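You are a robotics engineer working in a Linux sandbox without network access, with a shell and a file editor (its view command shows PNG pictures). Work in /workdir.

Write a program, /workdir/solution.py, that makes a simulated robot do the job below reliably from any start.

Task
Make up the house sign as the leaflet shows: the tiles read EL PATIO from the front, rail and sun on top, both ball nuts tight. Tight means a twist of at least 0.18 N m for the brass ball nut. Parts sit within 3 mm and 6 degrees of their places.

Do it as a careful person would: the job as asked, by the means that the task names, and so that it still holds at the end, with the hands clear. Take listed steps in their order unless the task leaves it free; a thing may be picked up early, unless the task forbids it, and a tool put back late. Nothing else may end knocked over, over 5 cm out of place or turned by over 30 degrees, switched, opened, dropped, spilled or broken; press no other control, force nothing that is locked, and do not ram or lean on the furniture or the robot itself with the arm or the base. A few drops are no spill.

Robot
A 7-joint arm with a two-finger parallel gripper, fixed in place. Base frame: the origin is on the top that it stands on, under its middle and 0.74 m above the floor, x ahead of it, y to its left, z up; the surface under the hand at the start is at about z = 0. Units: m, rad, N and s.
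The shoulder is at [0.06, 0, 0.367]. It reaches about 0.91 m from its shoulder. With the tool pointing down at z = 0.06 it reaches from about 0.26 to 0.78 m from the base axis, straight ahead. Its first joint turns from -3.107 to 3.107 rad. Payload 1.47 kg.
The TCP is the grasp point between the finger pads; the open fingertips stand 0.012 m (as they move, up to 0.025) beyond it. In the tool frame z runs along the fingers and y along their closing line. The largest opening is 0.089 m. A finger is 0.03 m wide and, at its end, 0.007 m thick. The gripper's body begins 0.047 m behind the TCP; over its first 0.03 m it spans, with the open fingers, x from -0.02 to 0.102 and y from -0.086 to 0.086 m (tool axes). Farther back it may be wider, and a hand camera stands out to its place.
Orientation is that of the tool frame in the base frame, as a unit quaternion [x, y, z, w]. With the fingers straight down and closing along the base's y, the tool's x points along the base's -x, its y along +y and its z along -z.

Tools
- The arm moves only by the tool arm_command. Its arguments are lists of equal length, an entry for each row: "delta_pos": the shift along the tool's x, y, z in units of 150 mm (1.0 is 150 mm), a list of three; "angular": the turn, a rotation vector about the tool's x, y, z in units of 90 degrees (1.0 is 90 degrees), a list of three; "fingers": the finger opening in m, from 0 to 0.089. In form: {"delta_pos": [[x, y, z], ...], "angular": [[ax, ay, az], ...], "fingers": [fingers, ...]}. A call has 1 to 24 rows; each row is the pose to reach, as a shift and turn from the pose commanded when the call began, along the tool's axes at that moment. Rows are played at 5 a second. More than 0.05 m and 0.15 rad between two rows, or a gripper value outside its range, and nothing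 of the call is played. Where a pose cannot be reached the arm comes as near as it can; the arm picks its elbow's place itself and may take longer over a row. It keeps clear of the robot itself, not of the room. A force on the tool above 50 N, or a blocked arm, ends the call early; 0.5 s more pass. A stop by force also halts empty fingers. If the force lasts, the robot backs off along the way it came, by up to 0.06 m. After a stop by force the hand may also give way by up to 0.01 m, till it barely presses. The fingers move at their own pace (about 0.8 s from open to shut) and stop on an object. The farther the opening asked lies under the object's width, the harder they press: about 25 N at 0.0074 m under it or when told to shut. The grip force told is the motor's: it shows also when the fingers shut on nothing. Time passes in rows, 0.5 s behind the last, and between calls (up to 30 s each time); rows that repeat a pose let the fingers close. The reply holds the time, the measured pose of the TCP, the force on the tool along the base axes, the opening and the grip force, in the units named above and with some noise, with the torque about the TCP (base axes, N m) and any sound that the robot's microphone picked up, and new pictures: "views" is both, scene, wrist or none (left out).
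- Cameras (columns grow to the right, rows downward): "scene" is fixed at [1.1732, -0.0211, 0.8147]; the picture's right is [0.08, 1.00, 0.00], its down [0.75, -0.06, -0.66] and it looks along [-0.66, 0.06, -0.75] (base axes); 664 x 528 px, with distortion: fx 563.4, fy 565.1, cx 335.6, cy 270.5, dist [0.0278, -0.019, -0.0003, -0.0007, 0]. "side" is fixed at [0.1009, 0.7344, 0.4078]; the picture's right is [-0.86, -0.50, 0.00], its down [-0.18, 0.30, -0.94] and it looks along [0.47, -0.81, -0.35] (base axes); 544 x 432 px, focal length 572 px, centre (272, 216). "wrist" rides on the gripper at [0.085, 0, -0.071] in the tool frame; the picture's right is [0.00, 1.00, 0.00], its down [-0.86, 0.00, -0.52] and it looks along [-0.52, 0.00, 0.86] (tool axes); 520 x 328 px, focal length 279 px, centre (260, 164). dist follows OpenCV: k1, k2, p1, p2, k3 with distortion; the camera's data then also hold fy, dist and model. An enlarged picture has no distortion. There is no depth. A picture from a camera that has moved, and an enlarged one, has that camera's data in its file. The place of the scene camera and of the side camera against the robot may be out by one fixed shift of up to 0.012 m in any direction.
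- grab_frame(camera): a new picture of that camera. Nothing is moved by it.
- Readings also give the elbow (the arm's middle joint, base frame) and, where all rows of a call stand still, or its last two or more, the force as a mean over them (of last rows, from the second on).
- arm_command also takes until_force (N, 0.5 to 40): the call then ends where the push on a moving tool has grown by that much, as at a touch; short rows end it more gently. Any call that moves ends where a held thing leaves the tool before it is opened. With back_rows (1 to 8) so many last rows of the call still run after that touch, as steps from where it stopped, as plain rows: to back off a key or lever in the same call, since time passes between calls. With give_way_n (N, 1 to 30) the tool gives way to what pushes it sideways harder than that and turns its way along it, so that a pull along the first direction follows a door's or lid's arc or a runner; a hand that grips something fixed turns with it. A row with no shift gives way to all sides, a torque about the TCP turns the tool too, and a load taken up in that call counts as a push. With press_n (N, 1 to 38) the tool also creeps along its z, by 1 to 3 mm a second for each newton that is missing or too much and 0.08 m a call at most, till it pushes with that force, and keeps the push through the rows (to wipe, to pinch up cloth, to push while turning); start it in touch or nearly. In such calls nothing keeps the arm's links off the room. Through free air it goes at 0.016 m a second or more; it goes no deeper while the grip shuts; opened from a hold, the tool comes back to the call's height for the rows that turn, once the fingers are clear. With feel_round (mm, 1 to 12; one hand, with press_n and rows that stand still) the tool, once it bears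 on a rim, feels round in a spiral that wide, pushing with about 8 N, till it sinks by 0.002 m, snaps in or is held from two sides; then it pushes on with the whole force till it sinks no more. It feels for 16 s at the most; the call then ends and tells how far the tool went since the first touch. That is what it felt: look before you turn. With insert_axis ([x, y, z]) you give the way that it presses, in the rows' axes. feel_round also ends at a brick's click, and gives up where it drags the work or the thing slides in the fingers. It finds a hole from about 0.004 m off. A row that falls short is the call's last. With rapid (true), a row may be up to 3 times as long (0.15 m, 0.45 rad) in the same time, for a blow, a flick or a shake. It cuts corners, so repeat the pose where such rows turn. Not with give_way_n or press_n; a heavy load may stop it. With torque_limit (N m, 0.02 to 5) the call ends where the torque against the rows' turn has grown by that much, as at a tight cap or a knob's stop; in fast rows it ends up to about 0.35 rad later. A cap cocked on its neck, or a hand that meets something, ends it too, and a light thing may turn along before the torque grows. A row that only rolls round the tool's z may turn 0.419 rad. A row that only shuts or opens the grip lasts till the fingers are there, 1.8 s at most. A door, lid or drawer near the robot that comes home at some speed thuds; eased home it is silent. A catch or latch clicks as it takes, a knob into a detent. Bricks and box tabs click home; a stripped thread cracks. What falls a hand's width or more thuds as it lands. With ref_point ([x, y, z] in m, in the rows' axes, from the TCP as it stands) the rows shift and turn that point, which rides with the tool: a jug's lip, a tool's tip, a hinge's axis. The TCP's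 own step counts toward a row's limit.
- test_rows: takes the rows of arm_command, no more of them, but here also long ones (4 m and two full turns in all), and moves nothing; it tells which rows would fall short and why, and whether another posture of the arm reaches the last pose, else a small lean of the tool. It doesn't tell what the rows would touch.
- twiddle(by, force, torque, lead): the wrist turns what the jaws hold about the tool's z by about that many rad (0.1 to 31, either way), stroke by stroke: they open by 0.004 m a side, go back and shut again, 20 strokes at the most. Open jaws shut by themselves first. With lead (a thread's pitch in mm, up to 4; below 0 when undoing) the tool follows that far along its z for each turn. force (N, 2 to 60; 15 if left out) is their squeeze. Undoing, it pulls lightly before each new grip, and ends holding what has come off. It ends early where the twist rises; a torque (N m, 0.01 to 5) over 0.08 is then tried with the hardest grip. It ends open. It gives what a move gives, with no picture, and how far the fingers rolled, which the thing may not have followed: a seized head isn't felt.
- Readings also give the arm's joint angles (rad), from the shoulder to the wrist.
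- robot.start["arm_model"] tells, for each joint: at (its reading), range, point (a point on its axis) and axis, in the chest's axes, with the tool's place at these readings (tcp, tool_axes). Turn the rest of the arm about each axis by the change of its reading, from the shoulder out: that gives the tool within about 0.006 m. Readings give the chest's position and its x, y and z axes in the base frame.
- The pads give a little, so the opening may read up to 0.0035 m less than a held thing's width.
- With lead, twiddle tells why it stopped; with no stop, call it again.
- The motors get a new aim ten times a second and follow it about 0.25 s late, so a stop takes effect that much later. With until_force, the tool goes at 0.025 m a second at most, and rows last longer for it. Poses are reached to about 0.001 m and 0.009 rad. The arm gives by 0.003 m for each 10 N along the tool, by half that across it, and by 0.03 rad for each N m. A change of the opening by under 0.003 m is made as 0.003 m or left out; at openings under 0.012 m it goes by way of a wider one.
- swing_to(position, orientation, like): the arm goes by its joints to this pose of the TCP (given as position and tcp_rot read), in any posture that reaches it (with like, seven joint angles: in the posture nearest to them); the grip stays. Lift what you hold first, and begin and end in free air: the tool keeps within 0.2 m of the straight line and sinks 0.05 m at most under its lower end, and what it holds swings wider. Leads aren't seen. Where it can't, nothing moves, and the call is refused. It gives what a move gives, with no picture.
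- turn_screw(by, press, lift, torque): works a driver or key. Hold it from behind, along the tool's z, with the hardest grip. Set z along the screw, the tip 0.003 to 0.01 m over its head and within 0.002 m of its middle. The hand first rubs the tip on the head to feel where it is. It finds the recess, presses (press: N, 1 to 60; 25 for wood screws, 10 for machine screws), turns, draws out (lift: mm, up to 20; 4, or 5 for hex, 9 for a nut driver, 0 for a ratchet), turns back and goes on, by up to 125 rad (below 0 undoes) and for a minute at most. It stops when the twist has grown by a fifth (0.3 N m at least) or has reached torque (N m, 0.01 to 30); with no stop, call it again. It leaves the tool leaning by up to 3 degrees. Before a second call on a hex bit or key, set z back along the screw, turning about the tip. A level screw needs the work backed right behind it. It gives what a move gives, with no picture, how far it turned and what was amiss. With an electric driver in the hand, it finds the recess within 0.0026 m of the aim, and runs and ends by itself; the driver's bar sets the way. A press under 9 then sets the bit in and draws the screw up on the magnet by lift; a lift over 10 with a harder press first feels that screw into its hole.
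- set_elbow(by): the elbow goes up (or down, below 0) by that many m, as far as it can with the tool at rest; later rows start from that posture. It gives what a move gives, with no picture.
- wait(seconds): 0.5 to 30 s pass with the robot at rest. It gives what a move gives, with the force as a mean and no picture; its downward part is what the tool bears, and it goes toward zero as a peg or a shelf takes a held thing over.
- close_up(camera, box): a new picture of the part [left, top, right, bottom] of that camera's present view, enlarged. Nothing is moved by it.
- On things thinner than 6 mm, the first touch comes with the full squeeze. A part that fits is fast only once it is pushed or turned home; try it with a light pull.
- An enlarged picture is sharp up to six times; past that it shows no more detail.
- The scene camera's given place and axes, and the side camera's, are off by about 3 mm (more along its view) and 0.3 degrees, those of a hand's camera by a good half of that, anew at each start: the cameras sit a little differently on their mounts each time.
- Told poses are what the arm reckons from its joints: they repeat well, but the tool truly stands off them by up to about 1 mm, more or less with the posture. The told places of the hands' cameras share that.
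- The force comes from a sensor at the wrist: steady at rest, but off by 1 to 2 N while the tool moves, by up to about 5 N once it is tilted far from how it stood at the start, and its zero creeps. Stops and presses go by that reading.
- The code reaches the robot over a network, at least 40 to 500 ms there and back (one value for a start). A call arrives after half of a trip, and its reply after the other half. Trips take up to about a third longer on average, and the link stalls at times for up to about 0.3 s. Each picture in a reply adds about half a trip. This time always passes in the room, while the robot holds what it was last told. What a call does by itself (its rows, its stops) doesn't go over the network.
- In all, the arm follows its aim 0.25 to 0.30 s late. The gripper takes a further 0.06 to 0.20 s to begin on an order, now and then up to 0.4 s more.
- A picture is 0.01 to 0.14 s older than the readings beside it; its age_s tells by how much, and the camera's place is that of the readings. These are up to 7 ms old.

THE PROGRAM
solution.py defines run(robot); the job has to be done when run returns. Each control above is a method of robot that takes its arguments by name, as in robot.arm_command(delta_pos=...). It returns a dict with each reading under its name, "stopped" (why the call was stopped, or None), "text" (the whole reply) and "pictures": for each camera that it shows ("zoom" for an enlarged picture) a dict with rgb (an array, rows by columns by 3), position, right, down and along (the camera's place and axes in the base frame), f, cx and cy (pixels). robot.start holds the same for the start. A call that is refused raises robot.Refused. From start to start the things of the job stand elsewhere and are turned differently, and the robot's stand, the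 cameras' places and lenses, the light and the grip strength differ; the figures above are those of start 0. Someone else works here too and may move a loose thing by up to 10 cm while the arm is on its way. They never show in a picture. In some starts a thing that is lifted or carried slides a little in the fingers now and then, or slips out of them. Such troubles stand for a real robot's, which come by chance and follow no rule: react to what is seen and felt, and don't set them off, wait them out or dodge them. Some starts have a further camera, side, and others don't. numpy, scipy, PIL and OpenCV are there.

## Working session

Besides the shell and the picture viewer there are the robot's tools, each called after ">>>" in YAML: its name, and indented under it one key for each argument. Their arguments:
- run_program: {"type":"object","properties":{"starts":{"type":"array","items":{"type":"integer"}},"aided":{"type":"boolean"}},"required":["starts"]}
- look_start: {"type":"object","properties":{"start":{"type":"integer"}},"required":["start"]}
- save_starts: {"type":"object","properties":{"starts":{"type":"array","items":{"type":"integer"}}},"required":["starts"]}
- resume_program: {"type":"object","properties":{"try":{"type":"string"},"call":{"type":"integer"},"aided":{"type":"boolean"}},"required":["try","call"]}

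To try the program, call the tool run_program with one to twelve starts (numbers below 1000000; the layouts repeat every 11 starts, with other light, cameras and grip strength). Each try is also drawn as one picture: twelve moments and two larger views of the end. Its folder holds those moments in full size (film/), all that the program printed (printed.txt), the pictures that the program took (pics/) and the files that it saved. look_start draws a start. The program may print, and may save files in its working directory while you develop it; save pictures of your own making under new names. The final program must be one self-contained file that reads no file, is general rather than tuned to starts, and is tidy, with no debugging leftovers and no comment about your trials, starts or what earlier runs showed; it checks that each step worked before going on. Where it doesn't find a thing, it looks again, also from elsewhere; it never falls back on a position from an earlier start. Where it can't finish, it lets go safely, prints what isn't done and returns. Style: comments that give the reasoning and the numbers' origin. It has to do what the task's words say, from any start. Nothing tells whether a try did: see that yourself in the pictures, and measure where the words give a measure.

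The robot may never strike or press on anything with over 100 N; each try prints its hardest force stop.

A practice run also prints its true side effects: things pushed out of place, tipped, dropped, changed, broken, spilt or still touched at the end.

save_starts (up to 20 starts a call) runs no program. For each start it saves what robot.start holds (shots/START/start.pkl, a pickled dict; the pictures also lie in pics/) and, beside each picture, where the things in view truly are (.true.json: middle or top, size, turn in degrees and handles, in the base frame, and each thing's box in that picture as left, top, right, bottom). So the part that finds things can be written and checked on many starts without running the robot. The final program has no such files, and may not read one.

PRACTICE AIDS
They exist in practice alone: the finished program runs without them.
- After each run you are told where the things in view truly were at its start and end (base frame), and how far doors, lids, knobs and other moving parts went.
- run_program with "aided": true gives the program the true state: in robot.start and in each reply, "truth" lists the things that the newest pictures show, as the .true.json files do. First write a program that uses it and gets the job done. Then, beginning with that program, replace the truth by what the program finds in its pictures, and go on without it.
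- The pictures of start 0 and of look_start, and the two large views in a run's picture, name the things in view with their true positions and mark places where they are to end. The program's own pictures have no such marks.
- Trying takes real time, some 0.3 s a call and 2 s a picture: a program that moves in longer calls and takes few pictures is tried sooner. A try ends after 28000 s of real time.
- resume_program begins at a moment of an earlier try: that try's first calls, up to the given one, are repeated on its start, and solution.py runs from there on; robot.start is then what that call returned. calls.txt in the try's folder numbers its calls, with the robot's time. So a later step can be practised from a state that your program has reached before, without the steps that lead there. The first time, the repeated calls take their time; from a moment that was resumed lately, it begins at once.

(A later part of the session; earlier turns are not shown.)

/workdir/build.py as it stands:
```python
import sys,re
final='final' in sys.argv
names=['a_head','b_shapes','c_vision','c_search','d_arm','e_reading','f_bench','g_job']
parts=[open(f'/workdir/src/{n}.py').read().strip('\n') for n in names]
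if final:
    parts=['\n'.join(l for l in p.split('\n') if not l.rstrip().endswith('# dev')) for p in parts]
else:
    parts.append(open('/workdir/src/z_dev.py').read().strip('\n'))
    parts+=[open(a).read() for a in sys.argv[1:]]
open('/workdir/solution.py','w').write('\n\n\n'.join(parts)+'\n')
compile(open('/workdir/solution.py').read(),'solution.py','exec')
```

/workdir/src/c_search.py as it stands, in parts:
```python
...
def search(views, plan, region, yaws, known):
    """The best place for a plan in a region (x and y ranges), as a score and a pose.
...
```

>>> run_program:
  starts: [72,73,74,75,76,77,78,79,80,81,82]

```text
start 72: the program ran to its end; ended at 1025 s after 412 calls; force stops 0; side effects: none; picture: runs/027_start72/film.png
truly, at the start (base frame, m): lemon tile middle [0.72, -0.393, 0.05], turned 162.0 degrees; letter e tile middle [0.303, 0.247, 0.05], turned 112.0 degrees; letter l tile middle [0.773, -0.315, 0.05], turned 162.0 degrees; flower tile middle [0.229, 0.19, 0.05], turned 112.0 degrees; letter p tile middle [0.34, 0.154, 0.05], turned 112.0 degrees; letter a tile middle [0.725, -0.3, 0.05], turned 162.0 degrees; letter t tile middle [0.247, 0.144, 0.05], turned 112.0 degrees; letter i tile middle [0.673, -0.377, 0.05], turned 162.0 degrees; letter o tile middle [0.678, -0.284, 0.05], turned 162.0 degrees; lemon tile middle [0.321, 0.2, 0.05], turned 112.0 degrees; top rail middle [0.564, -0.026, 0.016], turned -32.0 degrees; sun crest middle [0.229, -0.069, 0.044], turned 163.0 degrees; brass ball nut middle [0.596, -0.422, 0.022], turned 57.0 degrees; brass ball nut middle [0.204, 0.082, 0.022], turned 130.0 degrees; tile stand middle [0.28, 0.184, 0.013], turned 112.0 degrees; crest stand middle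 [0.229, -0.069, 0.013], turned 163.0 degrees
truly, at the end (base frame, m): lemon tile middle [0.358, -0.005, 0.06], turned 135.0 degrees; letter e tile middle [0.576, -0.222, 0.06], turned 135.0 degrees; letter l tile middle [0.549, -0.195, 0.06], turned 135.0 degrees; flower tile middle [0.522, -0.167, 0.06], turned 135.0 degrees; letter p tile middle [0.494, -0.14, 0.06], turned 135.0 degrees; letter a tile middle [0.467, -0.113, 0.06], turned 135.0 degrees; letter t tile middle [0.44, -0.086, 0.06], turned 135.0 degrees; letter i tile middle [0.413, -0.059, 0.06], turned 135.0 degrees; letter o tile middle [0.386, -0.032, 0.06], turned 135.0 degrees; lemon tile middle [0.603, -0.25, 0.06], turned 135.0 degrees; top rail middle [0.481, -0.128, 0.105], turned -45.0 degrees; sun crest middle [0.481, -0.127, 0.139], turned 135.0 degrees; brass ball nut middle [0.625, -0.271, 0.129], turned -179.0 degrees; brass ball nut middle [0.337, 0.017, 0.129], turned -108.0 degrees; crest stand middle [0.229, -0.069, 0.013], turned 163.0 degrees; tile stand middle [0.28, 0.184, 0.013], turned 112.0 degrees
The sign is made up.

start 73: the program ran to its end; ended at 1289 s after 594 calls; force stops 0; side effects: none; picture: runs/027_start73/film.png
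truly, at the start (base frame, m): lemon tile middle [0.712, -0.342, 0.05], turned 142.0 degrees; letter e tile middle [0.286, 0.298, 0.05], turned 113.0 degrees; letter l tile middle [0.787, -0.286, 0.05], turned 142.0 degrees; flower tile middle [0.213, 0.24, 0.05], turned 113.0 degrees; letter p tile middle [0.325, 0.205, 0.05], turned 113.0 degrees; letter a tile middle [0.747, -0.255, 0.05], turned 142.0 degrees; letter t tile middle [0.232, 0.194, 0.05], turned 113.0 degrees; letter i tile middle [0.673, -0.311, 0.05], turned 142.0 degrees; letter o tile middle [0.708, -0.225, 0.05], turned 142.0 degrees; lemon tile middle [0.306, 0.252, 0.05], turned 113.0 degrees; top rail middle [0.582, 0.031, 0.016], turned -57.0 degrees; sun crest middle [0.295, -0.086, 0.044], turned 116.0 degrees; brass ball nut middle [0.557, -0.316, 0.022], turned 111.0 degrees; brass ball nut middle [0.229, 0.003, 0.022], turned 155.0 degrees; house sign leaflet middle [0.254, -0.306, 0.133], turned 124.0 degrees; crest stand middle [0.295, -0.086, 0.013], turned 116.0 degrees
truly, at the end (base frame, m): lemon tile middle [0.359, 0.066, 0.06], turned 135.0 degrees; letter e tile middle [0.576, -0.151, 0.06], turned 135.0 degrees; letter l tile middle [0.549, -0.124, 0.06], turned 135.0 degrees; flower tile middle [0.522, -0.097, 0.06], turned 135.0 degrees; letter p tile middle [0.494, -0.07, 0.06], turned 135.0 degrees; letter a tile middle [0.467, -0.042, 0.06], turned 135.0 degrees; letter t tile middle [0.441, -0.016, 0.06], turned 135.0 degrees; letter i tile middle [0.413, 0.012, 0.06], turned 135.0 degrees; letter o tile middle [0.386, 0.039, 0.06], turned 135.0 degrees; lemon tile middle [0.603, -0.178, 0.06], turned 135.0 degrees; top rail middle [0.481, -0.056, 0.105],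 turned -45.0 degrees; sun crest middle [0.482, -0.056, 0.139], turned 135.0 degrees; brass ball nut middle [0.625, -0.201, 0.129], turned -125.0 degrees; brass ball nut middle [0.337, 0.088, 0.129], turned -90.0 degrees; crest stand middle [0.295, -0.086, 0.013], turned 116.0 degrees; tile stand middle [0.264, 0.234, 0.013], turned 113.0 degrees
The nut is tried again: it did not go into its place.
The nut is tried again: it did not go into its place.
The sign is made up.

start 74: the program ran to its end; ended at 1059 s after 443 calls; force stops 0; side effects: none; picture: runs/027_start74/film.png
truly, at the start (base frame, m): lemon tile middle [0.653, -0.391, 0.05], turned 150.0 degrees; letter e tile middle [0.27, 0.22, 0.05], turned 128.0 degrees; letter l tile middle [0.72, -0.325, 0.05], turned 150.0 degrees; flower tile middle [0.215, 0.145, 0.05], turned 128.0 degrees; letter p tile middle [0.332, 0.141, 0.05], turned 128.0 degrees; letter a tile middle [0.677, -0.3, 0.05], turned 150.0 degrees; letter t tile middle [0.246, 0.105, 0.05], turned 128.0 degrees; letter i tile middle [0.61, -0.366, 0.05], turned 150.0 degrees; letter o tile middle [0.633, -0.275, 0.05], turned 150.0 degrees; lemon tile middle [0.301, 0.181, 0.05], turned 128.0 degrees; top rail middle [0.572, -0.082, 0.016], turned 134.0 degrees; sun crest middle [0.231, -0.102, 0.044], turned 153.0 degrees; brass ball nut middle [0.485, -0.516, 0.022], turned 136.0 degrees; brass ball nut middle [0.191, 0.052, 0.022], turned 155.0 degrees; house sign leaflet middle [0.264, -0.377, 0.133], turned 133.0 degrees
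truly, at the end (base frame, m): lemon tile middle [0.324, -0.04, 0.06], turned 135.0 degrees; letter e tile middle [0.541, -0.257, 0.06], turned 135.0 degrees; letter l tile middle [0.513, -0.23, 0.06], turned 135.0 degrees; flower tile middle [0.486, -0.203, 0.06], turned 135.0 degrees; letter p tile middle [0.459, -0.176, 0.06], turned 135.0 degrees; letter a tile middle [0.432, -0.148, 0.06], turned 135.0 degrees; letter t tile middle [0.405, -0.122, 0.06], turned 135.0 degrees; letter i tile middle [0.377, -0.094, 0.06], turned 135.0 degrees; letter o tile middle [0.351, -0.067, 0.06], turned 135.0 degrees; lemon tile middle [0.568, -0.284, 0.06], turned 135.0 degrees; top rail middle [0.446, -0.162, 0.105], turned 135.0 degrees; sun crest middle [0.446, -0.162, 0.139], turned 135.0 degrees; brass ball nut middle [0.59, -0.307, 0.128], turned -108.0 degrees; brass ball nut middle [0.301, -0.018, 0.128], turned 63.0 degrees; crest stand middle [0.231, -0.102, 0.013], turned 153.0 degrees; tile stand middle [0.266, 0.153, 0.013], turned 128.0 degrees
The nut is tried again: the fingers missed it.
The sign is made up.

start 75: the program ran to its end; ended at 1219 s after 432 calls; force stops 0; side effects: none; picture: runs/027_start75/film.png
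truly, at the start (base frame, m): lemon tile middle [0.723, -0.334, 0.05], turned 131.0 degrees; letter e tile middle [0.294, 0.237, 0.05], turned 128.0 degrees; letter l tile middle [0.807, -0.293, 0.05], turned 131.0 degrees; flower tile middle [0.239, 0.162, 0.05], turned 128.0 degrees; letter p tile middle [0.356, 0.158, 0.05], turned 128.0 degrees; letter a tile middle [0.774, -0.256, 0.05], turned 131.0 degrees; letter t tile middle [0.27, 0.122, 0.05], turned 128.0 degrees; letter i tile middle [0.69, -0.296, 0.05], turned 131.0 degrees; letter o tile middle [0.741, -0.218, 0.05], turned 131.0 degrees; lemon tile middle [0.325, 0.197, 0.05], turned 128.0 degrees; top rail middle [0.574, 0.062, 0.016], turned 141.0 degrees; sun crest middle [0.343, -0.047, 0.044], turned 129.0 degrees; brass ball nut middle [0.567, -0.285, 0.022], turned 68.0 degrees; brass ball nut middle [0.241, 0.069, 0.022], turned 122.0 degrees; crest stand middle [0.343, -0.047, 0.013], turned 129.0 degrees; tile stand middle [0.29, 0.17, 0.013], turned 128.0 degrees
truly, at the end (base frame, m): lemon tile middle [0.394, 0.03, 0.06], turned 135.0 degrees; letter e tile middle [0.611, -0.187, 0.06], turned 135.0 degrees; letter l tile middle [0.584, -0.159, 0.06], turned 135.0 degrees; flower tile middle [0.557, -0.132, 0.06], turned 135.0 degrees; letter p tile middle [0.53, -0.105, 0.06], turned 135.0 degrees; letter a tile middle [0.503, -0.078, 0.06], turned 135.0 degrees; letter t tile middle [0.476, -0.051, 0.06], turned 135.0 degrees; letter i tile middle [0.449, -0.024, 0.06], turned 135.0 degrees; letter o tile middle [0.421, 0.003, 0.06], turned 135.0 degrees; lemon tile middle [0.639, -0.214, 0.06], turned 135.0 degrees; top rail middle [0.517, -0.092, 0.105], turned 135.0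 degrees; sun crest middle [0.517, -0.092, 0.139], turned 135.0 degrees; brass ball nut middle [0.66, -0.236, 0.128], turned -175.0 degrees; brass ball nut middle [0.372, 0.052, 0.129], turned -114.0 degrees; crest stand middle [0.343, -0.047, 0.013], turned 129.0 degrees; tile stand middle [0.29, 0.17, 0.013], turned 128.0 degrees
The sign is made up.

start 76: the program ran to its end; ended at 1089 s after 411 calls; force stops 0; side effects: none; picture: runs/027_start76/film.png
truly, at the start (base frame, m): lemon tile middle [0.751, -0.325, 0.05], turned 151.0 degrees; letter e tile middle [0.246, 0.235, 0.05], turned 158.0 degrees; letter l tile middle [0.816, -0.259, 0.05], turned 151.0 degrees; flower tile middle [0.235, 0.143, 0.05], turned 158.0 degrees; letter p tile middle [0.339, 0.198, 0.05], turned 158.0 degrees; letter a tile middle [0.773, -0.235, 0.05], turned 151.0 degrees; letter t tile middle [0.282, 0.124, 0.05], turned 158.0 degrees; letter i tile middle [0.707, -0.301, 0.05], turned 151.0 degrees; letter o tile middle [0.729, -0.21, 0.05], turned 151.0 degrees; lemon tile middle [0.292, 0.217, 0.05], turned 158.0 degrees; top rail middle [0.68, -0.043, 0.016], turned -46.0 degrees; sun crest middle [0.254, -0.085, 0.044], turned 135.0 degrees; brass ball nut middle [0.538, -0.341, 0.022], turned 118.0 degrees; brass ball nut middle [0.333, -0.024, 0.022], turned 153.0 degrees; house sign leaflet middle [0.349, -0.357, 0.133], turned 137.0 degrees; crest stand middle [0.254, -0.085, 0.013], turned 135.0 degrees
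truly, at the end (base frame, m): lemon tile middle [0.394, 0.03, 0.06], turned 135.0 degrees; letter e tile middle [0.611, -0.187, 0.06], turned 135.0 degrees; letter l tile middle [0.584, -0.16, 0.06], turned 135.0 degrees; flower tile middle [0.557, -0.133, 0.06], turned 135.0 degrees; letter p tile middle [0.53, -0.106, 0.06], turned 135.0 degrees; letter a tile middle [0.502, -0.078, 0.06], turned 135.0 degrees; letter t tile middle [0.476, -0.051, 0.06], turned 135.0 degrees; letter i tile middle [0.448, -0.024, 0.06], turned 135.0 degrees; letter o tile middle [0.421, 0.003, 0.06], turned 135.0 degrees; lemon tile middle [0.638, -0.214, 0.06], turned 135.0 degrees; top rail middle [0.516, -0.092, 0.105], turned -45.0 degrees; sun crest middle [0.516, -0.092, 0.139], turned 135.0 degrees; brass ball nut middle [0.66, -0.236, 0.128], turned -124.0 degrees; brass ball nut middle [0.372, 0.052, 0.128], turned -89.0 degrees; crest stand middle [0.254, -0.085, 0.013], turned 135.0 degrees; tile stand middle [0.275, 0.175, 0.013], turned 158.0 degrees
The sign is made up.

start 77: the program ran to its end; ended at 1090 s after 462 calls; force stops 0; side effects: none; picture: runs/027_start77/film.png
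truly, at the start (base frame, m): lemon tile middle [0.787, -0.217, 0.05], turned 150.0 degrees; letter e tile middle [0.303, 0.238, 0.05], turned 147.0 degrees; letter l tile middle [0.854, -0.151, 0.05], turned 150.0 degrees; flower tile middle [0.276, 0.149, 0.05], turned 147.0 degrees; letter p tile middle [0.388, 0.185, 0.05], turned 147.0 degrees; letter a tile middle [0.811, -0.126, 0.05], turned 150.0 degrees; letter t tile middle [0.318, 0.122, 0.05], turned 147.0 degrees; letter i tile middle [0.744, -0.192, 0.05], turned 150.0 degrees; letter o tile middle [0.767, -0.101, 0.05], turned 150.0 degrees; lemon tile middle [0.345, 0.211, 0.05], turned 147.0 degrees; top rail middle [0.509, 0.161, 0.016], turned 134.0 degrees; sun crest middle [0.368, -0.041, 0.044], turned 107.0 degrees; brass ball nut middle [0.575, -0.337, 0.022], turned 173.0 degrees; brass ball nut middle [0.221, 0.114, 0.022], turned 166.0 degrees; house sign leaflet middle [0.276, -0.248, 0.133], turned 134.0 degrees; crest stand middle [0.368, -0.041, 0.013], turned 107.0 degrees
truly, at the end (base frame, m): lemon tile middle [0.394, 0.101, 0.06], turned 135.0 degrees; letter e tile middle [0.611, -0.116, 0.06], turned 135.0 degrees; letter l tile middle [0.584, -0.089, 0.06], turned 135.0 degrees; flower tile middle [0.557, -0.061, 0.06], turned 135.0 degrees; letter p tile middle [0.53, -0.034, 0.06], turned 135.0 degrees; letter a tile middle [0.503, -0.007, 0.06], turned 135.0 degrees; letter t tile middle [0.475, 0.02, 0.06], turned 135.0 degrees; letter i tile middle [0.449, 0.047, 0.06], turned 135.0 degrees; letter o tile middle [0.421, 0.074, 0.06], turned 135.0 degrees; lemon tile middle [0.638, -0.143, 0.06], turned 135.0 degrees; top rail middle [0.516, -0.021, 0.105], turned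 135.0 degrees; sun crest middle [0.516, -0.021, 0.139], turned 135.0 degrees; brass ball nut middle [0.66, -0.165, 0.128], turned -70.0 degrees; brass ball nut middle [0.372, 0.123, 0.128], turned -75.0 degrees; crest stand middle [0.368, -0.04, 0.013], turned 107.0 degrees; tile stand middle [0.321, 0.174, 0.013], turned 147.0 degrees
The sign is made up.

start 78: the program ran to its end; ended at 1268 s after 551 calls; force stops 0; side effects: none; picture: runs/027_start78/film.png
truly, at the start (base frame, m): lemon tile middle [0.675, -0.263, 0.05], turned 132.0 degrees; letter e tile middle [0.215, 0.362, 0.05], turned 167.0 degrees; letter l tile middle [0.759, -0.221, 0.05], turned 132.0 degrees; flower tile middle [0.219, 0.268, 0.05], turned 167.0 degrees; letter p tile middle [0.312, 0.339, 0.05], turned 167.0 degrees; letter a tile middle [0.725, -0.184, 0.05], turned 132.0 degrees; letter t tile middle [0.267, 0.257, 0.05], turned 167.0 degrees; letter i tile middle [0.641, -0.226, 0.05], turned 132.0 degrees; letter o tile middle [0.691, -0.147, 0.05], turned 132.0 degrees; lemon tile middle [0.264, 0.35, 0.05], turned 167.0 degrees; top rail middle [0.611, 0.118, 0.016], turned 139.0 degrees; sun crest middle [0.372, -0.031, 0.044], turned 121.0 degrees; brass ball nut middle [0.595, -0.258, 0.022], turned 147.0 degrees; brass ball nut middle [0.184, 0.087, 0.022], turned 130.0 degrees; house sign leaflet middle [0.352, -0.287, 0.133], turned 126.0 degrees; crest stand middle [0.372, -0.031, 0.013], turned 121.0 degrees
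truly, at the end (base frame, m): lemon tile middle [0.358, 0.137, 0.06], turned 135.0 degrees; letter e tile middle [0.576, -0.081, 0.06], turned 135.0 degrees; letter l tile middle [0.549, -0.053, 0.06], turned 135.0 degrees; flower tile middle [0.522, -0.027, 0.06], turned 135.0 degrees; letter p tile middle [0.494, 0.0, 0.06], turned 135.0 degrees; letter a tile middle [0.467, 0.028, 0.06], turned 135.0 degrees; letter t tile middle [0.44, 0.055, 0.06], turned 135.0 degrees; letter i tile middle [0.413, 0.082, 0.06], turned 135.0 degrees; letter o tile middle [0.386, 0.109, 0.06], turned 135.0 degrees; lemon tile middle [0.603, -0.108, 0.06], turned 135.0 degrees; top rail middle [0.481, 0.014, 0.105], turned 135.0 degrees; sun crest middle [0.481, 0.015, 0.139], turned 135.0 degrees; brass ball nut middle [0.625, -0.13, 0.128], turned -29.0 degrees; brass ball nut middle [0.337, 0.158, 0.129], turned -107.0 degrees; crest stand middle [0.372, -0.031, 0.013], turned 121.0 degrees; tile stand middle [0.253, 0.305, 0.013], turned 167.0 degrees
The nut is tried again: it slipped.
The sign is made up.

start 79: the program ran to its end; ended at 1139 s after 423 calls; force stops 0; side effects: none; picture: runs/027_start79/film.png
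truly, at the start (base frame, m): lemon tile middle [0.749, -0.301, 0.05], turned 152.0 degrees; letter e tile middle [0.301, 0.284, 0.05], turned 126.0 degrees; letter l tile middle [0.814, -0.234, 0.05], turned 152.0 degrees; flower tile middle [0.243, 0.211, 0.05], turned 126.0 degrees; letter p tile middle [0.36, 0.203, 0.05], turned 126.0 degrees; letter a tile middle [0.77, -0.21, 0.05], turned 152.0 degrees; letter t tile middle [0.273, 0.171, 0.05], turned 126.0 degrees; letter i tile middle [0.705, -0.277, 0.05], turned 152.0 degrees; letter o tile middle [0.726, -0.186, 0.05], turned 152.0 degrees; lemon tile middle [0.331, 0.244, 0.05], turned 126.0 degrees; top rail middle [0.63, 0.066, 0.016], turned 140.0 degrees; sun crest middle [0.416, -0.038, 0.044], turned 152.0 degrees; brass ball nut middle [0.564, -0.379, 0.022], turned 172.0 degrees; brass ball nut middle [0.381, 0.081, 0.022], turned 138.0 degrees; house sign leaflet middle [0.285, -0.247, 0.133], turned 137.0 degrees; crest stand middle [0.416, -0.038, 0.013], turned 152.0 degrees
truly, at the end (base frame, m): lemon tile middle [0.43, 0.066, 0.06], turned 135.0 degrees; letter e tile middle [0.647, -0.151, 0.06], turned 135.0 degrees; letter l tile middle [0.619, -0.124, 0.06], turned 135.0 degrees; flower tile middle [0.592, -0.097, 0.06], turned 135.0 degrees; letter p tile middle [0.565, -0.07, 0.06], turned 135.0 degrees; letter a tile middle [0.538, -0.042, 0.06], turned 135.0 degrees; letter t tile middle [0.511, -0.016, 0.06], turned 135.0 degrees; letter i tile middle [0.484, 0.011, 0.06], turned 135.0 degrees; letter o tile middle [0.457, 0.039, 0.06], turned 135.0 degrees; lemon tile middle [0.674, -0.178, 0.06], turned 135.0 degrees; top rail middle [0.552, -0.057, 0.105], turned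 135.0 degrees; sun crest middle [0.552, -0.056, 0.139], turned 135.0 degrees; brass ball nut middle [0.696, -0.201, 0.128], turned -69.0 degrees; brass ball nut middle [0.407, 0.088, 0.128], turned -105.0 degrees; crest stand middle [0.416, -0.038, 0.013], turned 152.0 degrees; tile stand middle [0.748, -0.25, 0.013], turned 152.0 degrees
The sign is made up.

start 80: the program ran to its end; ended at 1103 s after 413 calls; force stops 0; side effects: none; picture: runs/027_start80/film.png
truly, at the start (base frame, m): lemon tile middle [0.7, -0.258, 0.05], turned 143.0 degrees; letter e tile middle [0.244, 0.295, 0.05], turned 142.0 degrees; letter l tile middle [0.774, -0.201, 0.05], turned 143.0 degrees; flower tile middle [0.209, 0.209, 0.05], turned 142.0 degrees; letter p tile middle [0.323, 0.234, 0.05], turned 142.0 degrees; letter a tile middle [0.734, -0.171, 0.05], turned 143.0 degrees; letter t tile middle [0.248, 0.178, 0.05], turned 142.0 degrees; letter i tile middle [0.66, -0.228, 0.05], turned 143.0 degrees; letter o tile middle [0.694, -0.141, 0.05], turned 143.0 degrees; lemon tile middle [0.284, 0.265, 0.05], turned 142.0 degrees; top rail middle [0.562, 0.136, 0.016], turned 130.0 degrees; sun crest middle [0.374, -0.002, 0.044], turned 108.0 degrees; brass ball nut middle [0.618, -0.279, 0.022], turned 40.0 degrees; brass ball nut middle [0.195, 0.009, 0.022], turned 109.0 degrees; house sign leaflet middle [0.342, -0.24, 0.133], turned 132.0 degrees; crest stand middle [0.374, -0.002, 0.013], turned 108.0 degrees
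truly, at the end (base frame, m): lemon tile middle [0.394, 0.101, 0.06], turned 135.0 degrees; letter e tile middle [0.611, -0.116, 0.06], turned 135.0 degrees; letter l tile middle [0.584, -0.089, 0.06], turned 135.0 degrees; flower tile middle [0.557, -0.062, 0.06], turned 135.0 degrees; letter p tile middle [0.53, -0.035, 0.06], turned 135.0 degrees; letter a tile middle [0.503, -0.007, 0.06], turned 135.0 degrees; letter t tile middle [0.476, 0.02, 0.06], turned 135.0 degrees; letter i tile middle [0.448, 0.046, 0.06], turned 135.0 degrees; letter o tile middle [0.421, 0.074, 0.06], turned 135.0 degrees; lemon tile middle [0.638, -0.144, 0.06], turned 135.0 degrees; top rail middle [0.516, -0.021, 0.105], turned 135.0 degrees; sun crest middle [0.516, -0.021, 0.139], turned 135.0 degrees; brass ball nut middle [0.66, -0.165, 0.128], turned 162.0 degrees; brass ball nut middle [0.372, 0.123, 0.128], turned -131.0 degrees; crest stand middle [0.374, -0.002, 0.013], turned 108.0 degrees; tile stand middle [0.707, -0.207, 0.013], turned 143.0 degrees
The sign is made up.

start 81: the program ran to its end; ended at 1129 s after 451 calls; force stops 0; side effects: none; picture: runs/027_start81/film.png
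truly, at the start (base frame, m): lemon tile middle [0.695, -0.327, 0.05], turned 100.0 degrees; letter e tile middle [0.268, 0.235, 0.05], turned 126.0 degrees; letter l tile middle [0.788, -0.337, 0.05], turned 100.0 degrees; flower tile middle [0.211, 0.162, 0.05], turned 126.0 degrees; letter p tile middle [0.328, 0.155, 0.05], turned 126.0 degrees; letter a tile middle [0.779, -0.287, 0.05], turned 100.0 degrees; letter t tile middle [0.24, 0.121, 0.05], turned 126.0 degrees; letter i tile middle [0.687, -0.278, 0.05], turned 100.0 degrees; letter o tile middle [0.771, -0.238, 0.05], turned 100.0 degrees; lemon tile middle [0.298, 0.195, 0.05], turned 126.0 degrees; top rail middle [0.556, 0.047, 0.016], turned 133.0 degrees; sun crest middle [0.37, -0.063, 0.044], turned 128.0 degrees; brass ball nut middle [0.549, -0.314, 0.022], turned 47.0 degrees; brass ball nut middle [0.148, 0.058, 0.022], turned 141.0 degrees; tile stand middle [0.262, 0.168, 0.013], turned 126.0 degrees; crest stand middle [0.37, -0.063, 0.013], turned 128.0 degrees
truly, at the end (base frame, m): lemon tile middle [0.359, 0.066, 0.06], turned 135.0 degrees; letter e tile middle [0.576, -0.152, 0.06], turned 135.0 degrees; letter l tile middle [0.549, -0.125, 0.06], turned 135.0 degrees; flower tile middle [0.522, -0.098, 0.06], turned 135.0 degrees; letter p tile middle [0.494, -0.07, 0.06], turned 135.0 degrees; letter a tile middle [0.467, -0.043, 0.06], turned 135.0 degrees; letter t tile middle [0.44, -0.016, 0.06], turned 135.0 degrees; letter i tile middle [0.413, 0.011, 0.06], turned 135.0 degrees; letter o tile middle [0.386, 0.038, 0.06], turned 135.0 degrees; lemon tile middle [0.603, -0.179, 0.06], turned 135.0 degrees; top rail middle [0.481, -0.056, 0.105], turned 135.0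 degrees; sun crest middle [0.481, -0.056, 0.139], turned 135.0 degrees; brass ball nut middle [0.625, -0.201, 0.128], turned 164.0 degrees; brass ball nut middle [0.337, 0.088, 0.128], turned -101.0 degrees; crest stand middle [0.37, -0.063, 0.013], turned 128.0 degrees; tile stand middle [0.261, 0.168, 0.013], turned 126.0 degrees
The sign is made up.

start 82: the program ran to its end; ended at 1210 s after 434 calls; force stops 0; side effects: none; picture: runs/027_start82/film.png
truly, at the start (base frame, m): lemon tile middle [0.719, -0.29, 0.05], turned 102.0 degrees; letter e tile middle [0.306, 0.172, 0.05], turned 148.0 degrees; letter l tile middle [0.812, -0.295, 0.05], turned 102.0 degrees; flower tile middle [0.28, 0.082, 0.05], turned 148.0 degrees; letter p tile middle [0.391, 0.119, 0.05], turned 148.0 degrees; letter a tile middle [0.802, -0.246, 0.05], turned 102.0 degrees; letter t tile middle [0.323, 0.056, 0.05], turned 148.0 degrees; letter i tile middle [0.708, -0.241, 0.05], turned 102.0 degrees; letter o tile middle [0.791, -0.198, 0.05], turned 102.0 degrees; lemon tile middle [0.349, 0.146, 0.05], turned 148.0 degrees; top rail middle [0.555, 0.056, 0.016], turned -49.0 degrees; sun crest middle [0.397, -0.088, 0.044], turned 143.0 degrees; brass ball nut middle [0.628, -0.358, 0.022], turned 133.0 degrees; brass ball nut middle [0.253, -0.082, 0.022], turned 132.0 degrees; house sign leaflet middle [0.395, -0.343, 0.133], turned 129.0 degrees; crest stand middle [0.397, -0.088, 0.013], turned 143.0 degrees
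truly, at the end (base frame, m): lemon tile middle [0.394, 0.03, 0.06], turned 135.0 degrees; letter e tile middle [0.611, -0.187, 0.06], turned 135.0 degrees; letter l tile middle [0.584, -0.16, 0.06], turned 135.0 degrees; flower tile middle [0.557, -0.133, 0.06], turned 135.0 degrees; letter p tile middle [0.529, -0.105, 0.06], turned 135.0 degrees; letter a tile middle [0.503, -0.078, 0.06], turned 135.0 degrees; letter t tile middle [0.475, -0.052, 0.06], turned 135.0 degrees; letter i tile middle [0.448, -0.024, 0.06], turned 135.0 degrees; letter o tile middle [0.42, 0.004, 0.06], turned 135.0 degrees; lemon tile middle [0.638, -0.214, 0.06], turned 135.0 degrees; top rail middle [0.516, -0.093, 0.105], turned -45.0 degrees; sun crest middle [0.516, -0.092, 0.139], turned 135.0 degrees; brass ball nut middle [0.66, -0.236, 0.129], turned -105.0 degrees; brass ball nut middle [0.372, 0.052, 0.128], turned -107.0 degrees; crest stand middle [0.397, -0.088, 0.013], turned 143.0 degrees; tile stand middle [0.324, 0.105, 0.013], turned 148.0 degrees
The sign is made up.
```

View /workdir/runs/027_start78/film.png

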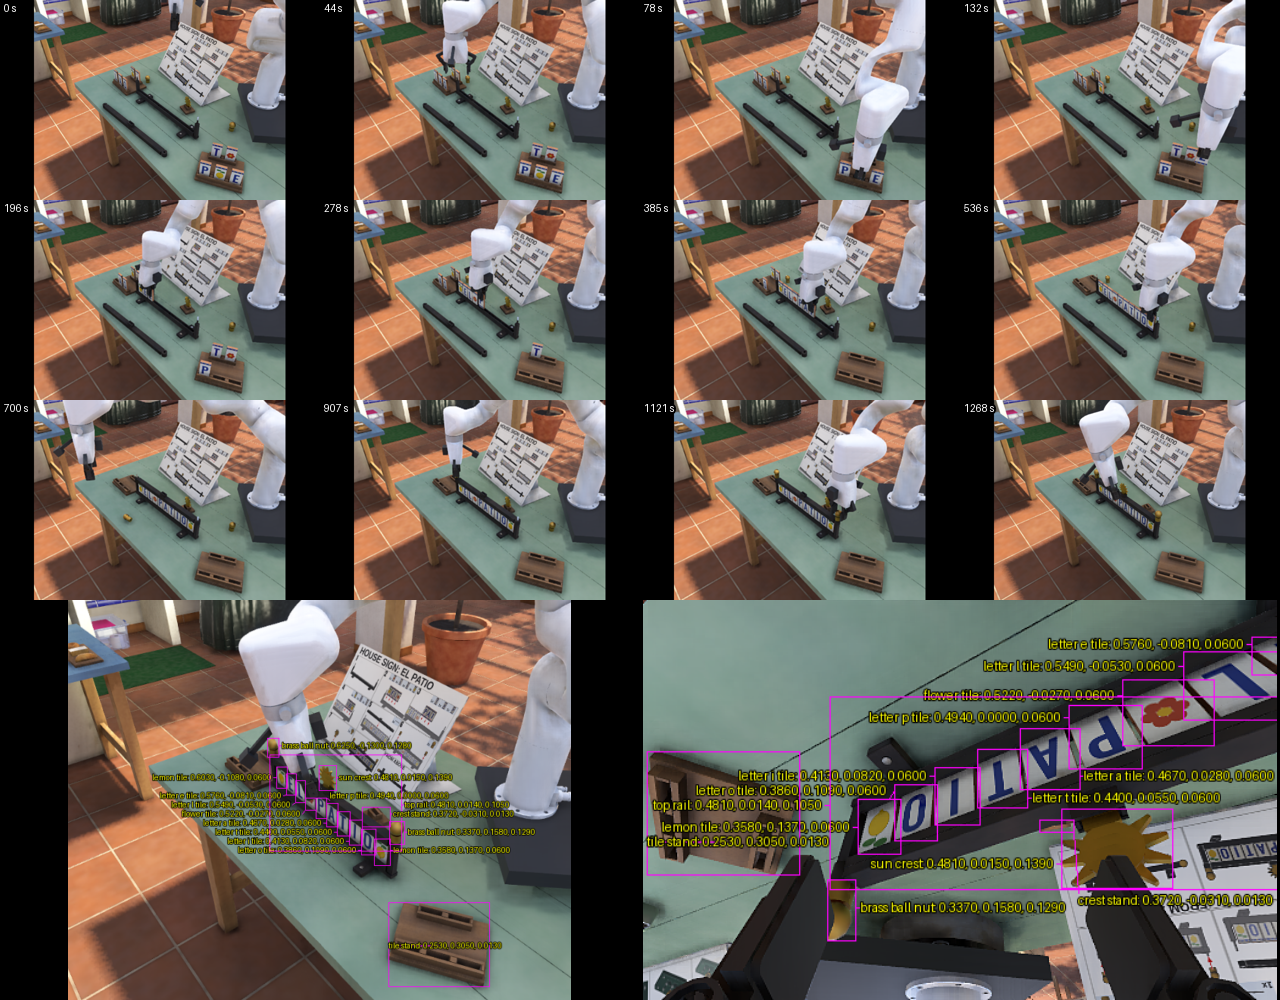

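```bash
cd /workdir && cp solution.py bak/solution_027.py; ls runs/027_start78 runs/027_start78/film; head -3 runs/027_start78/calls.txt | cut -c1-300; grep -n twiddle runs/027_start78/calls.txt | cut -c1-260; grep -il 'thud' runs/027_*/calls.txt; for r in runs/027_*; do echo -n "$r "; grep -c twiddle $r/calls.txt; done; grep -h -A1 ' twidd' runs/024_start61/log.txt | cut -c1-330 | tail -8
```

```text
runs/027_start78:
calls.txt
film
film.png
pics
printed.txt
solution.py

runs/027_start78/film:
00_0s.png
01_44s.png
02_78s.png
03_132s.png
04_196s.png
05_278s.png
06_385s.png
07_536s.png
08_700s.png
09_907s.png
10_1121s.png
11_1268s.png
1 0.8 s arm_command
2 4.6 s swing_to
3 5.7 s wait
482:482 907.1 s twiddle
483:483 967.9 s twiddle
484:484 990.0 s twiddle
485:485 1002.0 s twiddle
515:515 1120.6 s twiddle
516:516 1181.5 s twiddle
517:517 1205.0 s twiddle
518:518 1217.1 s twiddle
runs/027_start72 8
runs/027_start73 8
runs/027_start74 7
runs/027_start75 12
runs/027_start76 8
runs/027_start77 8
runs/027_start78 8
runs/027_start79 8
runs/027_start80 8
runs/027_start81 8
runs/027_start82 8
  [440] twidd t972.3 n0 {'by': 31.0, 'lead': 1.0, 'torque': 0.25} [0.3372, 0.0164, 0.1456] F [-0.6, -0.1, 0.1] M [0.01, -0.1, 0.0] o 0.0412 q [-0.471, -0.279, 0.614, 2.902, 0.328, 0.508, 3.06] 
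     TEXT mean force: [-0.58, -0.09, 0.26] | fingers rolled: 15.708 | strokes: 6
--
  [441] twidd t1007.0 n0 {'by': 31.0, 'lead': 1.0, 'torque': 0.25} [0.3362, 0.0167, 0.1457] F [-0.5, -0.1, 0.3] M [0.02, -0.09, 0.0] o 0.0412 q [-0.141, -0.253, 0.237, 2.92, 0.112, 0.48, 1.101] the twist at the wrist rose to the torque asked for
     TEXT mean force: [-0.49, 0.18, 0.24] | fingers rolled: 4.939 | strokes: 4 | stopped: the twist at the wrist rose to the torque asked for
--
  [442] twidd t1018.8 n0 {'by': 31.0, 'lead': 1.0, 'torque': 0.25} [0.3361, 0.0171, 0.1456] F [-0.7, 0.0, 0.2] M [0.0, -0.11, 0.0] o 0.0412 q [-0.147, -0.253, 0.246, 2.92, 0.115, 0.48, 1.143] the twist at the wrist rose to the torque asked for
     TEXT mean force: [-0.75, 0.24, 0.38] | fingers rolled: 0.017 | strokes: 2 | stopped: the twist at the wrist rose to the torque asked for
```

```bash
cd /workdir && grep twiddle runs/027_start75/calls.txt; grep twiddle runs/027_start74/calls.txt; for r in runs/01[3-8]_* runs/02[0-4]_*; do [ -f $r/log.txt ] && n=$(grep -c ' twidd t' $r/log.txt) && [ $n -gt 8 ] && echo $r $n; done; python3 build.py
```

```text
361 685.7 s twiddle
362 746.5 s twiddle
363 790.1 s twiddle
364 818.1 s twiddle
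365 845.8 s twiddle
366 857.6 s twiddle
395 973.7 s twiddle
396 1036.6 s twiddle
397 1059.9 s twiddle
398 1122.7 s twiddle
399 1157.2 s twiddle
400 1169.2 s twiddle
366 694.8 s twiddle
367 755.9 s twiddle
368 776.8 s twiddle
407 903.7 s twiddle
408 963.4 s twiddle
409 997.2 s twiddle
410 1008.8 s twiddle
runs/015_start49 9
runs/018_start55 16
runs/024_start68 14
runs/024_start69 10
```

>>> run_program:
  starts: [75,73]
  aided: true

```text
start 75: the program ran to its end; ended at 1190 s after 488 calls; force stops 0; side effects: none; picture: runs/028_start75/film.png
truly, at the start (base frame, m): lemon tile middle [0.723, -0.334, 0.05], turned 131.0 degrees; letter e tile middle [0.294, 0.237, 0.05], turned 128.0 degrees; letter l tile middle [0.807, -0.293, 0.05], turned 131.0 degrees; flower tile middle [0.239, 0.162, 0.05], turned 128.0 degrees; letter p tile middle [0.356, 0.158, 0.05], turned 128.0 degrees; letter a tile middle [0.774, -0.256, 0.05], turned 131.0 degrees; letter t tile middle [0.27, 0.122, 0.05], turned 128.0 degrees; letter i tile middle [0.69, -0.296, 0.05], turned 131.0 degrees; letter o tile middle [0.741, -0.218, 0.05], turned 131.0 degrees; lemon tile middle [0.325, 0.197, 0.05], turned 128.0 degrees; top rail middle [0.574, 0.062, 0.016], turned 141.0 degrees; sun crest middle [0.343, -0.047, 0.044], turned 129.0 degrees; brass ball nut middle [0.567, -0.285, 0.022], turned 68.0 degrees; brass ball nut middle [0.241, 0.069, 0.022], turned 122.0 degrees; crest stand middle [0.343, -0.047, 0.013], turned 129.0 degrees; tile stand middle [0.29, 0.17, 0.013], turned 128.0 degrees
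truly, at the end (base frame, m): lemon tile middle [0.394, 0.03, 0.06], turned 135.0 degrees; letter e tile middle [0.611, -0.187, 0.06], turned 135.0 degrees; letter l tile middle [0.584, -0.159, 0.06], turned 135.0 degrees; flower tile middle [0.557, -0.132, 0.06], turned 135.0 degrees; letter p tile middle [0.53, -0.106, 0.06], turned 135.0 degrees; letter a tile middle [0.503, -0.078, 0.06], turned 135.0 degrees; letter t tile middle [0.476, -0.051, 0.06], turned 135.0 degrees; letter i tile middle [0.449, -0.024, 0.06], turned 135.0 degrees; letter o tile middle [0.421, 0.003, 0.06], turned 135.0 degrees; lemon tile middle [0.638, -0.214, 0.06], turned 135.0 degrees; top rail middle [0.516, -0.092, 0.105], turned 135.0 degrees; sun crest middle [0.516, -0.092, 0.139], turned 135.0 degrees; brass ball nut middle [0.66, -0.236, 0.128], turned -176.0 degrees; brass ball nut middle [0.372, 0.052, 0.129], turned -120.0 degrees; crest stand middle [0.342, -0.047, 0.013], turned 129.0 degrees; tile stand middle [0.29, 0.17, 0.013], turned 128.0 degrees
The sign is made up.
real 892 cpu 22 calls 488

start 73: the program ran to its end; ended at 1430 s after 722 calls; force stops 0; side effects: none; picture: runs/028_start73/film.png
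truly, at the start (base frame, m): lemon tile middle [0.712, -0.342, 0.05], turned 142.0 degrees; letter e tile middle [0.286, 0.298, 0.05], turned 113.0 degrees; letter l tile middle [0.787, -0.286, 0.05], turned 142.0 degrees; flower tile middle [0.213, 0.24, 0.05], turned 113.0 degrees; letter p tile middle [0.325, 0.205, 0.05], turned 113.0 degrees; letter a tile middle [0.747, -0.255, 0.05], turned 142.0 degrees; letter t tile middle [0.232, 0.194, 0.05], turned 113.0 degrees; letter i tile middle [0.673, -0.311, 0.05], turned 142.0 degrees; letter o tile middle [0.708, -0.225, 0.05], turned 142.0 degrees; lemon tile middle [0.306, 0.252, 0.05], turned 113.0 degrees; top rail middle [0.582, 0.031, 0.016], turned -57.0 degrees; sun crest middle [0.295, -0.086, 0.044], turned 116.0 degrees; brass ball nut middle [0.557, -0.316, 0.022], turned 111.0 degrees; brass ball nut middle [0.229, 0.003, 0.022], turned 155.0 degrees; house sign leaflet middle [0.254, -0.306, 0.133], turned 124.0 degrees; crest stand middle [0.295, -0.086, 0.013], turned 116.0 degrees
truly, at the end (base frame, m): lemon tile middle [0.359, 0.066, 0.06], turned 135.0 degrees; letter e tile middle [0.576, -0.151, 0.06], turned 135.0 degrees; letter l tile middle [0.549, -0.124, 0.06], turned 135.0 degrees; flower tile middle [0.522, -0.097, 0.06], turned 135.0 degrees; letter p tile middle [0.495, -0.07, 0.06], turned 135.0 degrees; letter a tile middle [0.467, -0.042, 0.06], turned 135.0 degrees; letter t tile middle [0.441, -0.016, 0.06], turned 135.0 degrees; letter i tile middle [0.413, 0.012, 0.06], turned 135.0 degrees; letter o tile middle [0.386, 0.039, 0.06], turned 135.0 degrees; lemon tile middle [0.603, -0.178, 0.06], turned 135.0 degrees; top rail middle [0.482, -0.056, 0.105],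 turned -45.0 degrees; sun crest middle [0.482, -0.056, 0.139], turned 135.0 degrees; brass ball nut middle [0.625, -0.201, 0.128], turned 125.0 degrees; brass ball nut middle [0.337, 0.088, 0.128], turned -87.0 degrees; crest stand middle [0.296, -0.086, 0.013], turned 116.0 degrees; tile stand middle [0.264, 0.234, 0.013], turned 113.0 degrees
The nut is tried again: it slipped.
The nut is tried again: the fingers missed it.
The nut is tried again: it did not go into its place.
The sign is made up.
real 1025 cpu 35 calls 722
```

```bash
cd /workdir && for r in 028_start75 018_start55 024_start68 024_start69; do echo $r; grep -A2 ' twidd t' runs/$r/log.txt | grep -v '^--' | python3 -c "
import sys,re
L=sys.stdin.read().split('\n')
for i in range(0,len(L)-2,3):
    a,b,c=L[i:i+3]
    print('  tq',re.search(r\"'torque': ([\d.]+)\",a)[1],'pos',re.search(r'\} (\[.*?\])',a)[1],'q',re.search(r' q (\[.*?\])',a)[1][-22:],re.sub(r'.*fingers rolled','rolled',b)[:130],c[8:])
"; done
```

```text
028_start75
  tq 0.25 pos [0.6613, -0.2346, 0.1476] q , 0.571, 1.049, 2.381] rolled: 21.118 | strokes: 7  [ 0.3865 -0.3438  4.1723]
  tq 0.25 pos [0.6615, -0.2349, 0.144] q , 0.607, 1.049, 2.887] rolled: 16.232 | strokes: 6  [ 0.0332 -0.4158  7.7723]
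  tq 0.25 pos [0.6616, -0.2349, 0.1439] q , 0.063, 0.942, -0.14] rolled: 0.506 | strokes: 2 | stopped: the twist at the wrist rose to the torque asked for  [-0.0378 -0.3453  7.8723]
  tq 0.25 pos [0.6611, -0.2348, 0.1426] q  0.086, 0.934, -0.044] rolled: 6.336 | strokes: 8 | stopped: the twist at the wrist rose to the torque asked for  [ 0.3875 -0.6266  9.1723]
  tq 0.25 pos [0.6612, -0.2348, 0.1422] q , 0.098, 0.941, 0.021] rolled: 3.176 | strokes: 5 | stopped: the twist at the wrist rose to the torque asked for  [ 0.3165 -0.5562  9.5723]
  tq 0.22 pos [0.6619, -0.2348, 0.1416] q  0.082, 0.942, -0.054] rolled: 3.002 | strokes: 4 | stopped: the twist at the wrist rose to the torque asked for  [-0.1802 -0.063  10.1723]
  tq 0.22 pos [0.6621, -0.2349, 0.1414] q  0.091, 0.941, -0.023] rolled: 0.017 | strokes: 2 | stopped: the twist at the wrist rose to the torque asked for  [-0.3926  0.007  10.3723]
  tq 0.25 pos [0.3725, 0.0532, 0.1471] q , 0.138, 0.468, 2.775] rolled: 20.769 | strokes: 7  [0.1042 0.4132 4.6723]
  tq 0.25 pos [0.3721, 0.0531, 0.1439] q , 0.094, 0.442, 2.827] rolled: 15.708 | strokes: 6  [0.3176 0.0604 7.8723]
  tq 0.25 pos [0.3713, 0.0538, 0.1432] q , 0.059, 0.429, 1.415] rolled: 1.553 | strokes: 3 | stopped: the twist at the wrist rose to the torque asked for  [ 1.3785 -0.0065  8.5723]
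  tq 0.25 pos [0.3714, 0.0541, 0.1431] q , 0.059, 0.426, 1.534] rolled: 0.017 | strokes: 2 | stopped: the twist at the wrist rose to the torque asked for  [1.5189 0.2768 8.6723]
018_start55
  tq 0.25 pos [0.6601, -0.1651, 0.1502] q , 0.572, 0.962, 2.463] rolled: 21.118 | strokes: 7  [-0.2515 -0.7901  1.5723]
  tq 0.25 pos [0.6606, -0.1652, 0.1483] q , 0.583, 0.949, 2.813] rolled: 16.057 | strokes: 6  [-0.6758 -0.5073  3.4723]
  tq 0.25 pos [0.6606, -0.1652, 0.1476] q  0.035, 0.866, -0.143] rolled: 0.716 | strokes: 2 | stopped: the twist at the wrist rose to the torque asked for  [-0.6758 -0.5073  4.1723]
  tq 0.25 pos [0.6605, -0.1648, 0.1464] q , 0.099, 0.866, 0.246] rolled: 3.56 | strokes: 4 | stopped: the twist at the wrist rose to the torque asked for  [-0.3223 -0.2951  5.3723]
  tq 0.25 pos [0.6606, -0.1652, 0.1452] q , 0.091, 0.864, 0.216] rolled: 3.037 | strokes: 5 | stopped: the twist at the wrist rose to the torque asked for  [-0.6758 -0.5073  6.5723]
  tq 0.22 pos [0.6609, -0.165, 0.1443] q , 0.047, 0.864, 0.014] rolled: 2.845 | strokes: 5 | stopped: the twist at the wrist rose to the torque asked for  [-0.7466 -0.1538  7.4723]
  tq 0.22 pos [0.6604, -0.1651, 0.1438] q , 0.051, 0.855, 0.045] rolled: 3.142 | strokes: 4 | stopped: the twist at the wrist rose to the torque asked for  [-0.4637 -0.578   7.9723]
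  tq 0.2 pos [0.6605, -0.1651, 0.1435] q , 0.056, 0.857, 0.082] rolled: 0.017 | strokes: 2 | stopped: the twist at the wrist rose to the torque asked for  [-0.5344 -0.5073  8.2723]
  tq 0.25 pos [0.3721, 0.1234, 0.1484] q 3, 0.065, 0.473, 2.69] rolled: 20.42 | strokes: 7  [-0.6045 -0.3592  3.3723]
  tq 0.25 pos [0.3715, 0.1231, 0.1467] q , 0.031, 0.461, 2.726] rolled: 15.708 | strokes: 6  [-0.3923 -0.9956  5.0723]
  tq 0.25 pos [0.3719, 0.1235, 0.1457] q , 0.024, 0.464, 0.607] rolled: 1.902 | strokes: 3 | stopped: the twist at the wrist rose to the torque asked for  [-0.3924 -0.4299  6.0723]
  tq 0.25 pos [0.3724, 0.1235, 0.145] q  0.019, 0.454, -0.286] rolled: 2.164 | strokes: 4 | stopped: the twist at the wrist rose to the torque asked for  [-0.746  -0.0764  6.7723]
  tq 0.25 pos [0.3726, 0.1233, 0.1436] q  0.021, 0.436, -2.543] rolled: 4.014 | strokes: 7 | stopped: the twist at the wrist rose to the torque asked for  [-1.0288 -0.0765  8.1723]
  tq 0.22 pos [0.3713, 0.1229, 0.1424] q  0.026, 0.428, -0.201] rolled: 5.288 | strokes: 5 | stopped: the twist at the wrist rose to the torque asked for  [-0.3922 -1.2784  9.3723]
  tq 0.22 pos [0.3721, 0.1234, 0.1414] q -0.005, 0.424, -2.229] rolled: 6.109 | strokes: 8 | stopped: the twist at the wrist rose to the torque asked for  [-0.6045 -0.3592 10.3723]
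  tq 0.2 pos [0.3723, 0.1232, 0.1413] q -0.009, 0.424, -2.114] rolled: 0.035 | strokes: 2 | stopped: the twist at the wrist rose to the torque asked for  [-0.8874 -0.3593 10.4723]
024_start68
  tq 0.25 pos [0.6957, -0.2005, 0.1491] q 251, 0.55, 1.07, 2.48] rolled: 21.118 | strokes: 7  [ 0.2285 -0.9111  2.6723]
  tq 0.25 pos [0.6961, -0.2007, 0.1473] q 6, 0.56, 1.072, 2.845] rolled: 16.057 | strokes: 6  [-0.1958 -0.77    4.4723]
  tq 0.25 pos [0.6955, -0.2004, 0.1458] q -0.305, 1.019, -1.918] rolled: 4.922 | strokes: 6 | stopped: the twist at the wrist rose to the torque asked for  [ 0.4407 -0.9817  5.9723]
  tq 0.25 pos [0.6957, -0.2011, 0.1449] q -0.284, 1.016, -1.868] rolled: 6.144 | strokes: 5 | stopped: the twist at the wrist rose to the torque asked for  [-0.1955 -1.3356  6.8723]
  tq 0.25 pos [0.6956, -0.2003, 0.1436] q , 0.082, 1.016, 0.131] rolled: 8.273 | strokes: 8 | stopped: it turns too hard, or the strokes slip, at about 0.22 N m  [ 0.4406 -0.8402  8.1723]
  tq 0.22 pos [0.6953, -0.2004, 0.1431] q  0.033, 1.021, -0.101] rolled: 2.845 | strokes: 4 | stopped: the twist at the wrist rose to the torque asked for  [ 0.5822 -1.123   8.6723]
  tq 0.22 pos [0.6953, -0.2003, 0.1429] q , 0.04, 1.021, -0.063] rolled: 0.035 | strokes: 2 | stopped: the twist at the wrist rose to the torque asked for  [ 0.6529 -1.0522  8.8723]
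  tq 0.25 pos [0.4074, 0.0879, 0.1487] q , 0.031, 0.497, 2.578] rolled: 20.42 | strokes: 7  [ 0.0169 -0.567   3.0723]
  tq 0.25 pos [0.4071, 0.0876, 0.1466] q , -0.009, 0.49, 2.618] rolled: 15.708 | strokes: 6  [ 0.0172 -0.9913  5.1723]
  tq 0.25 pos [0.4077, 0.0875, 0.1455] q  -0.017, 0.482, 0.675] rolled: 2.234 | strokes: 3 | stopped: the twist at the wrist rose to the torque asked for  [-0.4781 -0.6381  6.2723]
  tq 0.25 pos [0.4073, 0.0875, 0.1452] q  -0.017, 0.485, 1.274] rolled: 0.611 | strokes: 2 | stopped: the twist at the wrist rose to the torque asked for  [-0.195  -0.9207  6.5723]
  tq 0.25 pos [0.4077, 0.0874, 0.1428] q -0.009, 0.476, -2.335] rolled: 5.62 | strokes: 6 | stopped: the twist at the wrist rose to the torque asked for  [-0.5487 -0.7088  8.9723]
  tq 0.22 pos [0.4069, 0.0876, 0.1414] q -0.007, 0.468, -0.161] rolled: 5.114 | strokes: 5 | stopped: the twist at the wrist rose to the torque asked for  [ 0.1587 -1.1326 10.3723]
  tq 0.22 pos [0.4071, 0.0877, 0.1412] q  -0.009, 0.466, 0.056] rolled: 0.035 | strokes: 2 | stopped: the twist at the wrist rose to the torque asked for  [ 0.0878 -0.9205 10.5723]
024_start69
  tq 0.25 pos [0.6603, -0.1659, 0.1488] q , 0.572, 0.972, 2.464] rolled: 21.118 | strokes: 7  [ 0.2113 -0.549   2.9723]
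  tq 0.25 pos [0.6606, -0.166, 0.1474] q , 0.583, 0.956, 2.819] rolled: 16.057 | strokes: 6  [-0.0714 -0.4074  4.3723]
  tq 0.25 pos [0.6601, -0.1657, 0.1475] q , 0.037, 0.859, -0.14] rolled: 0.698 | strokes: 2 | stopped: the twist at the wrist rose to the torque asked for  [ 0.4942 -0.5492  4.2723]
  tq 0.25 pos [0.6601, -0.1657, 0.1472] q  0.054, 0.859, -0.033] rolled: 0.017 | strokes: 2 | stopped: the twist at the wrist rose to the torque asked for  [ 0.4942 -0.5492  4.5723]
  tq 0.25 pos [0.3719, 0.1229, 0.1499] q , 0.066, 0.478, 2.674] rolled: 15.708 | strokes: 6  [0.5501 0.3535 1.8723]
  tq 0.25 pos [0.3716, 0.1223, 0.147] q 5, 0.054, 0.452, 2.69] rolled: 15.708 | strokes: 6  [1.1864 0.1409 4.7723]
  tq 0.25 pos [0.3714, 0.1227, 0.1451] q , 0.037, 0.428, 0.147] rolled: 6.44 | strokes: 5 | stopped: the twist at the wrist rose to the torque asked for  [1.0453 0.5653 6.6723]
  tq 0.25 pos [0.3717, 0.1227, 0.1448] q , 0.035, 0.428, 0.508] rolled: 0.332 | strokes: 2 | stopped: the twist at the wrist rose to the torque asked for  [0.833  0.3533 6.9723]
  tq 0.25 pos [0.3717, 0.1229, 0.1438] q , 0.037, 0.415, -0.12] rolled: 2.321 | strokes: 4 | stopped: the twist at the wrist rose to the torque asked for  [0.6917 0.4948 7.9723]
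  tq 0.22 pos [0.3719, 0.1228, 0.1436] q , 0.033, 0.414, -0.07] rolled: 0.017 | strokes: 2 | stopped: the twist at the wrist rose to the torque asked for  [0.6208 0.2827 8.1723]
```

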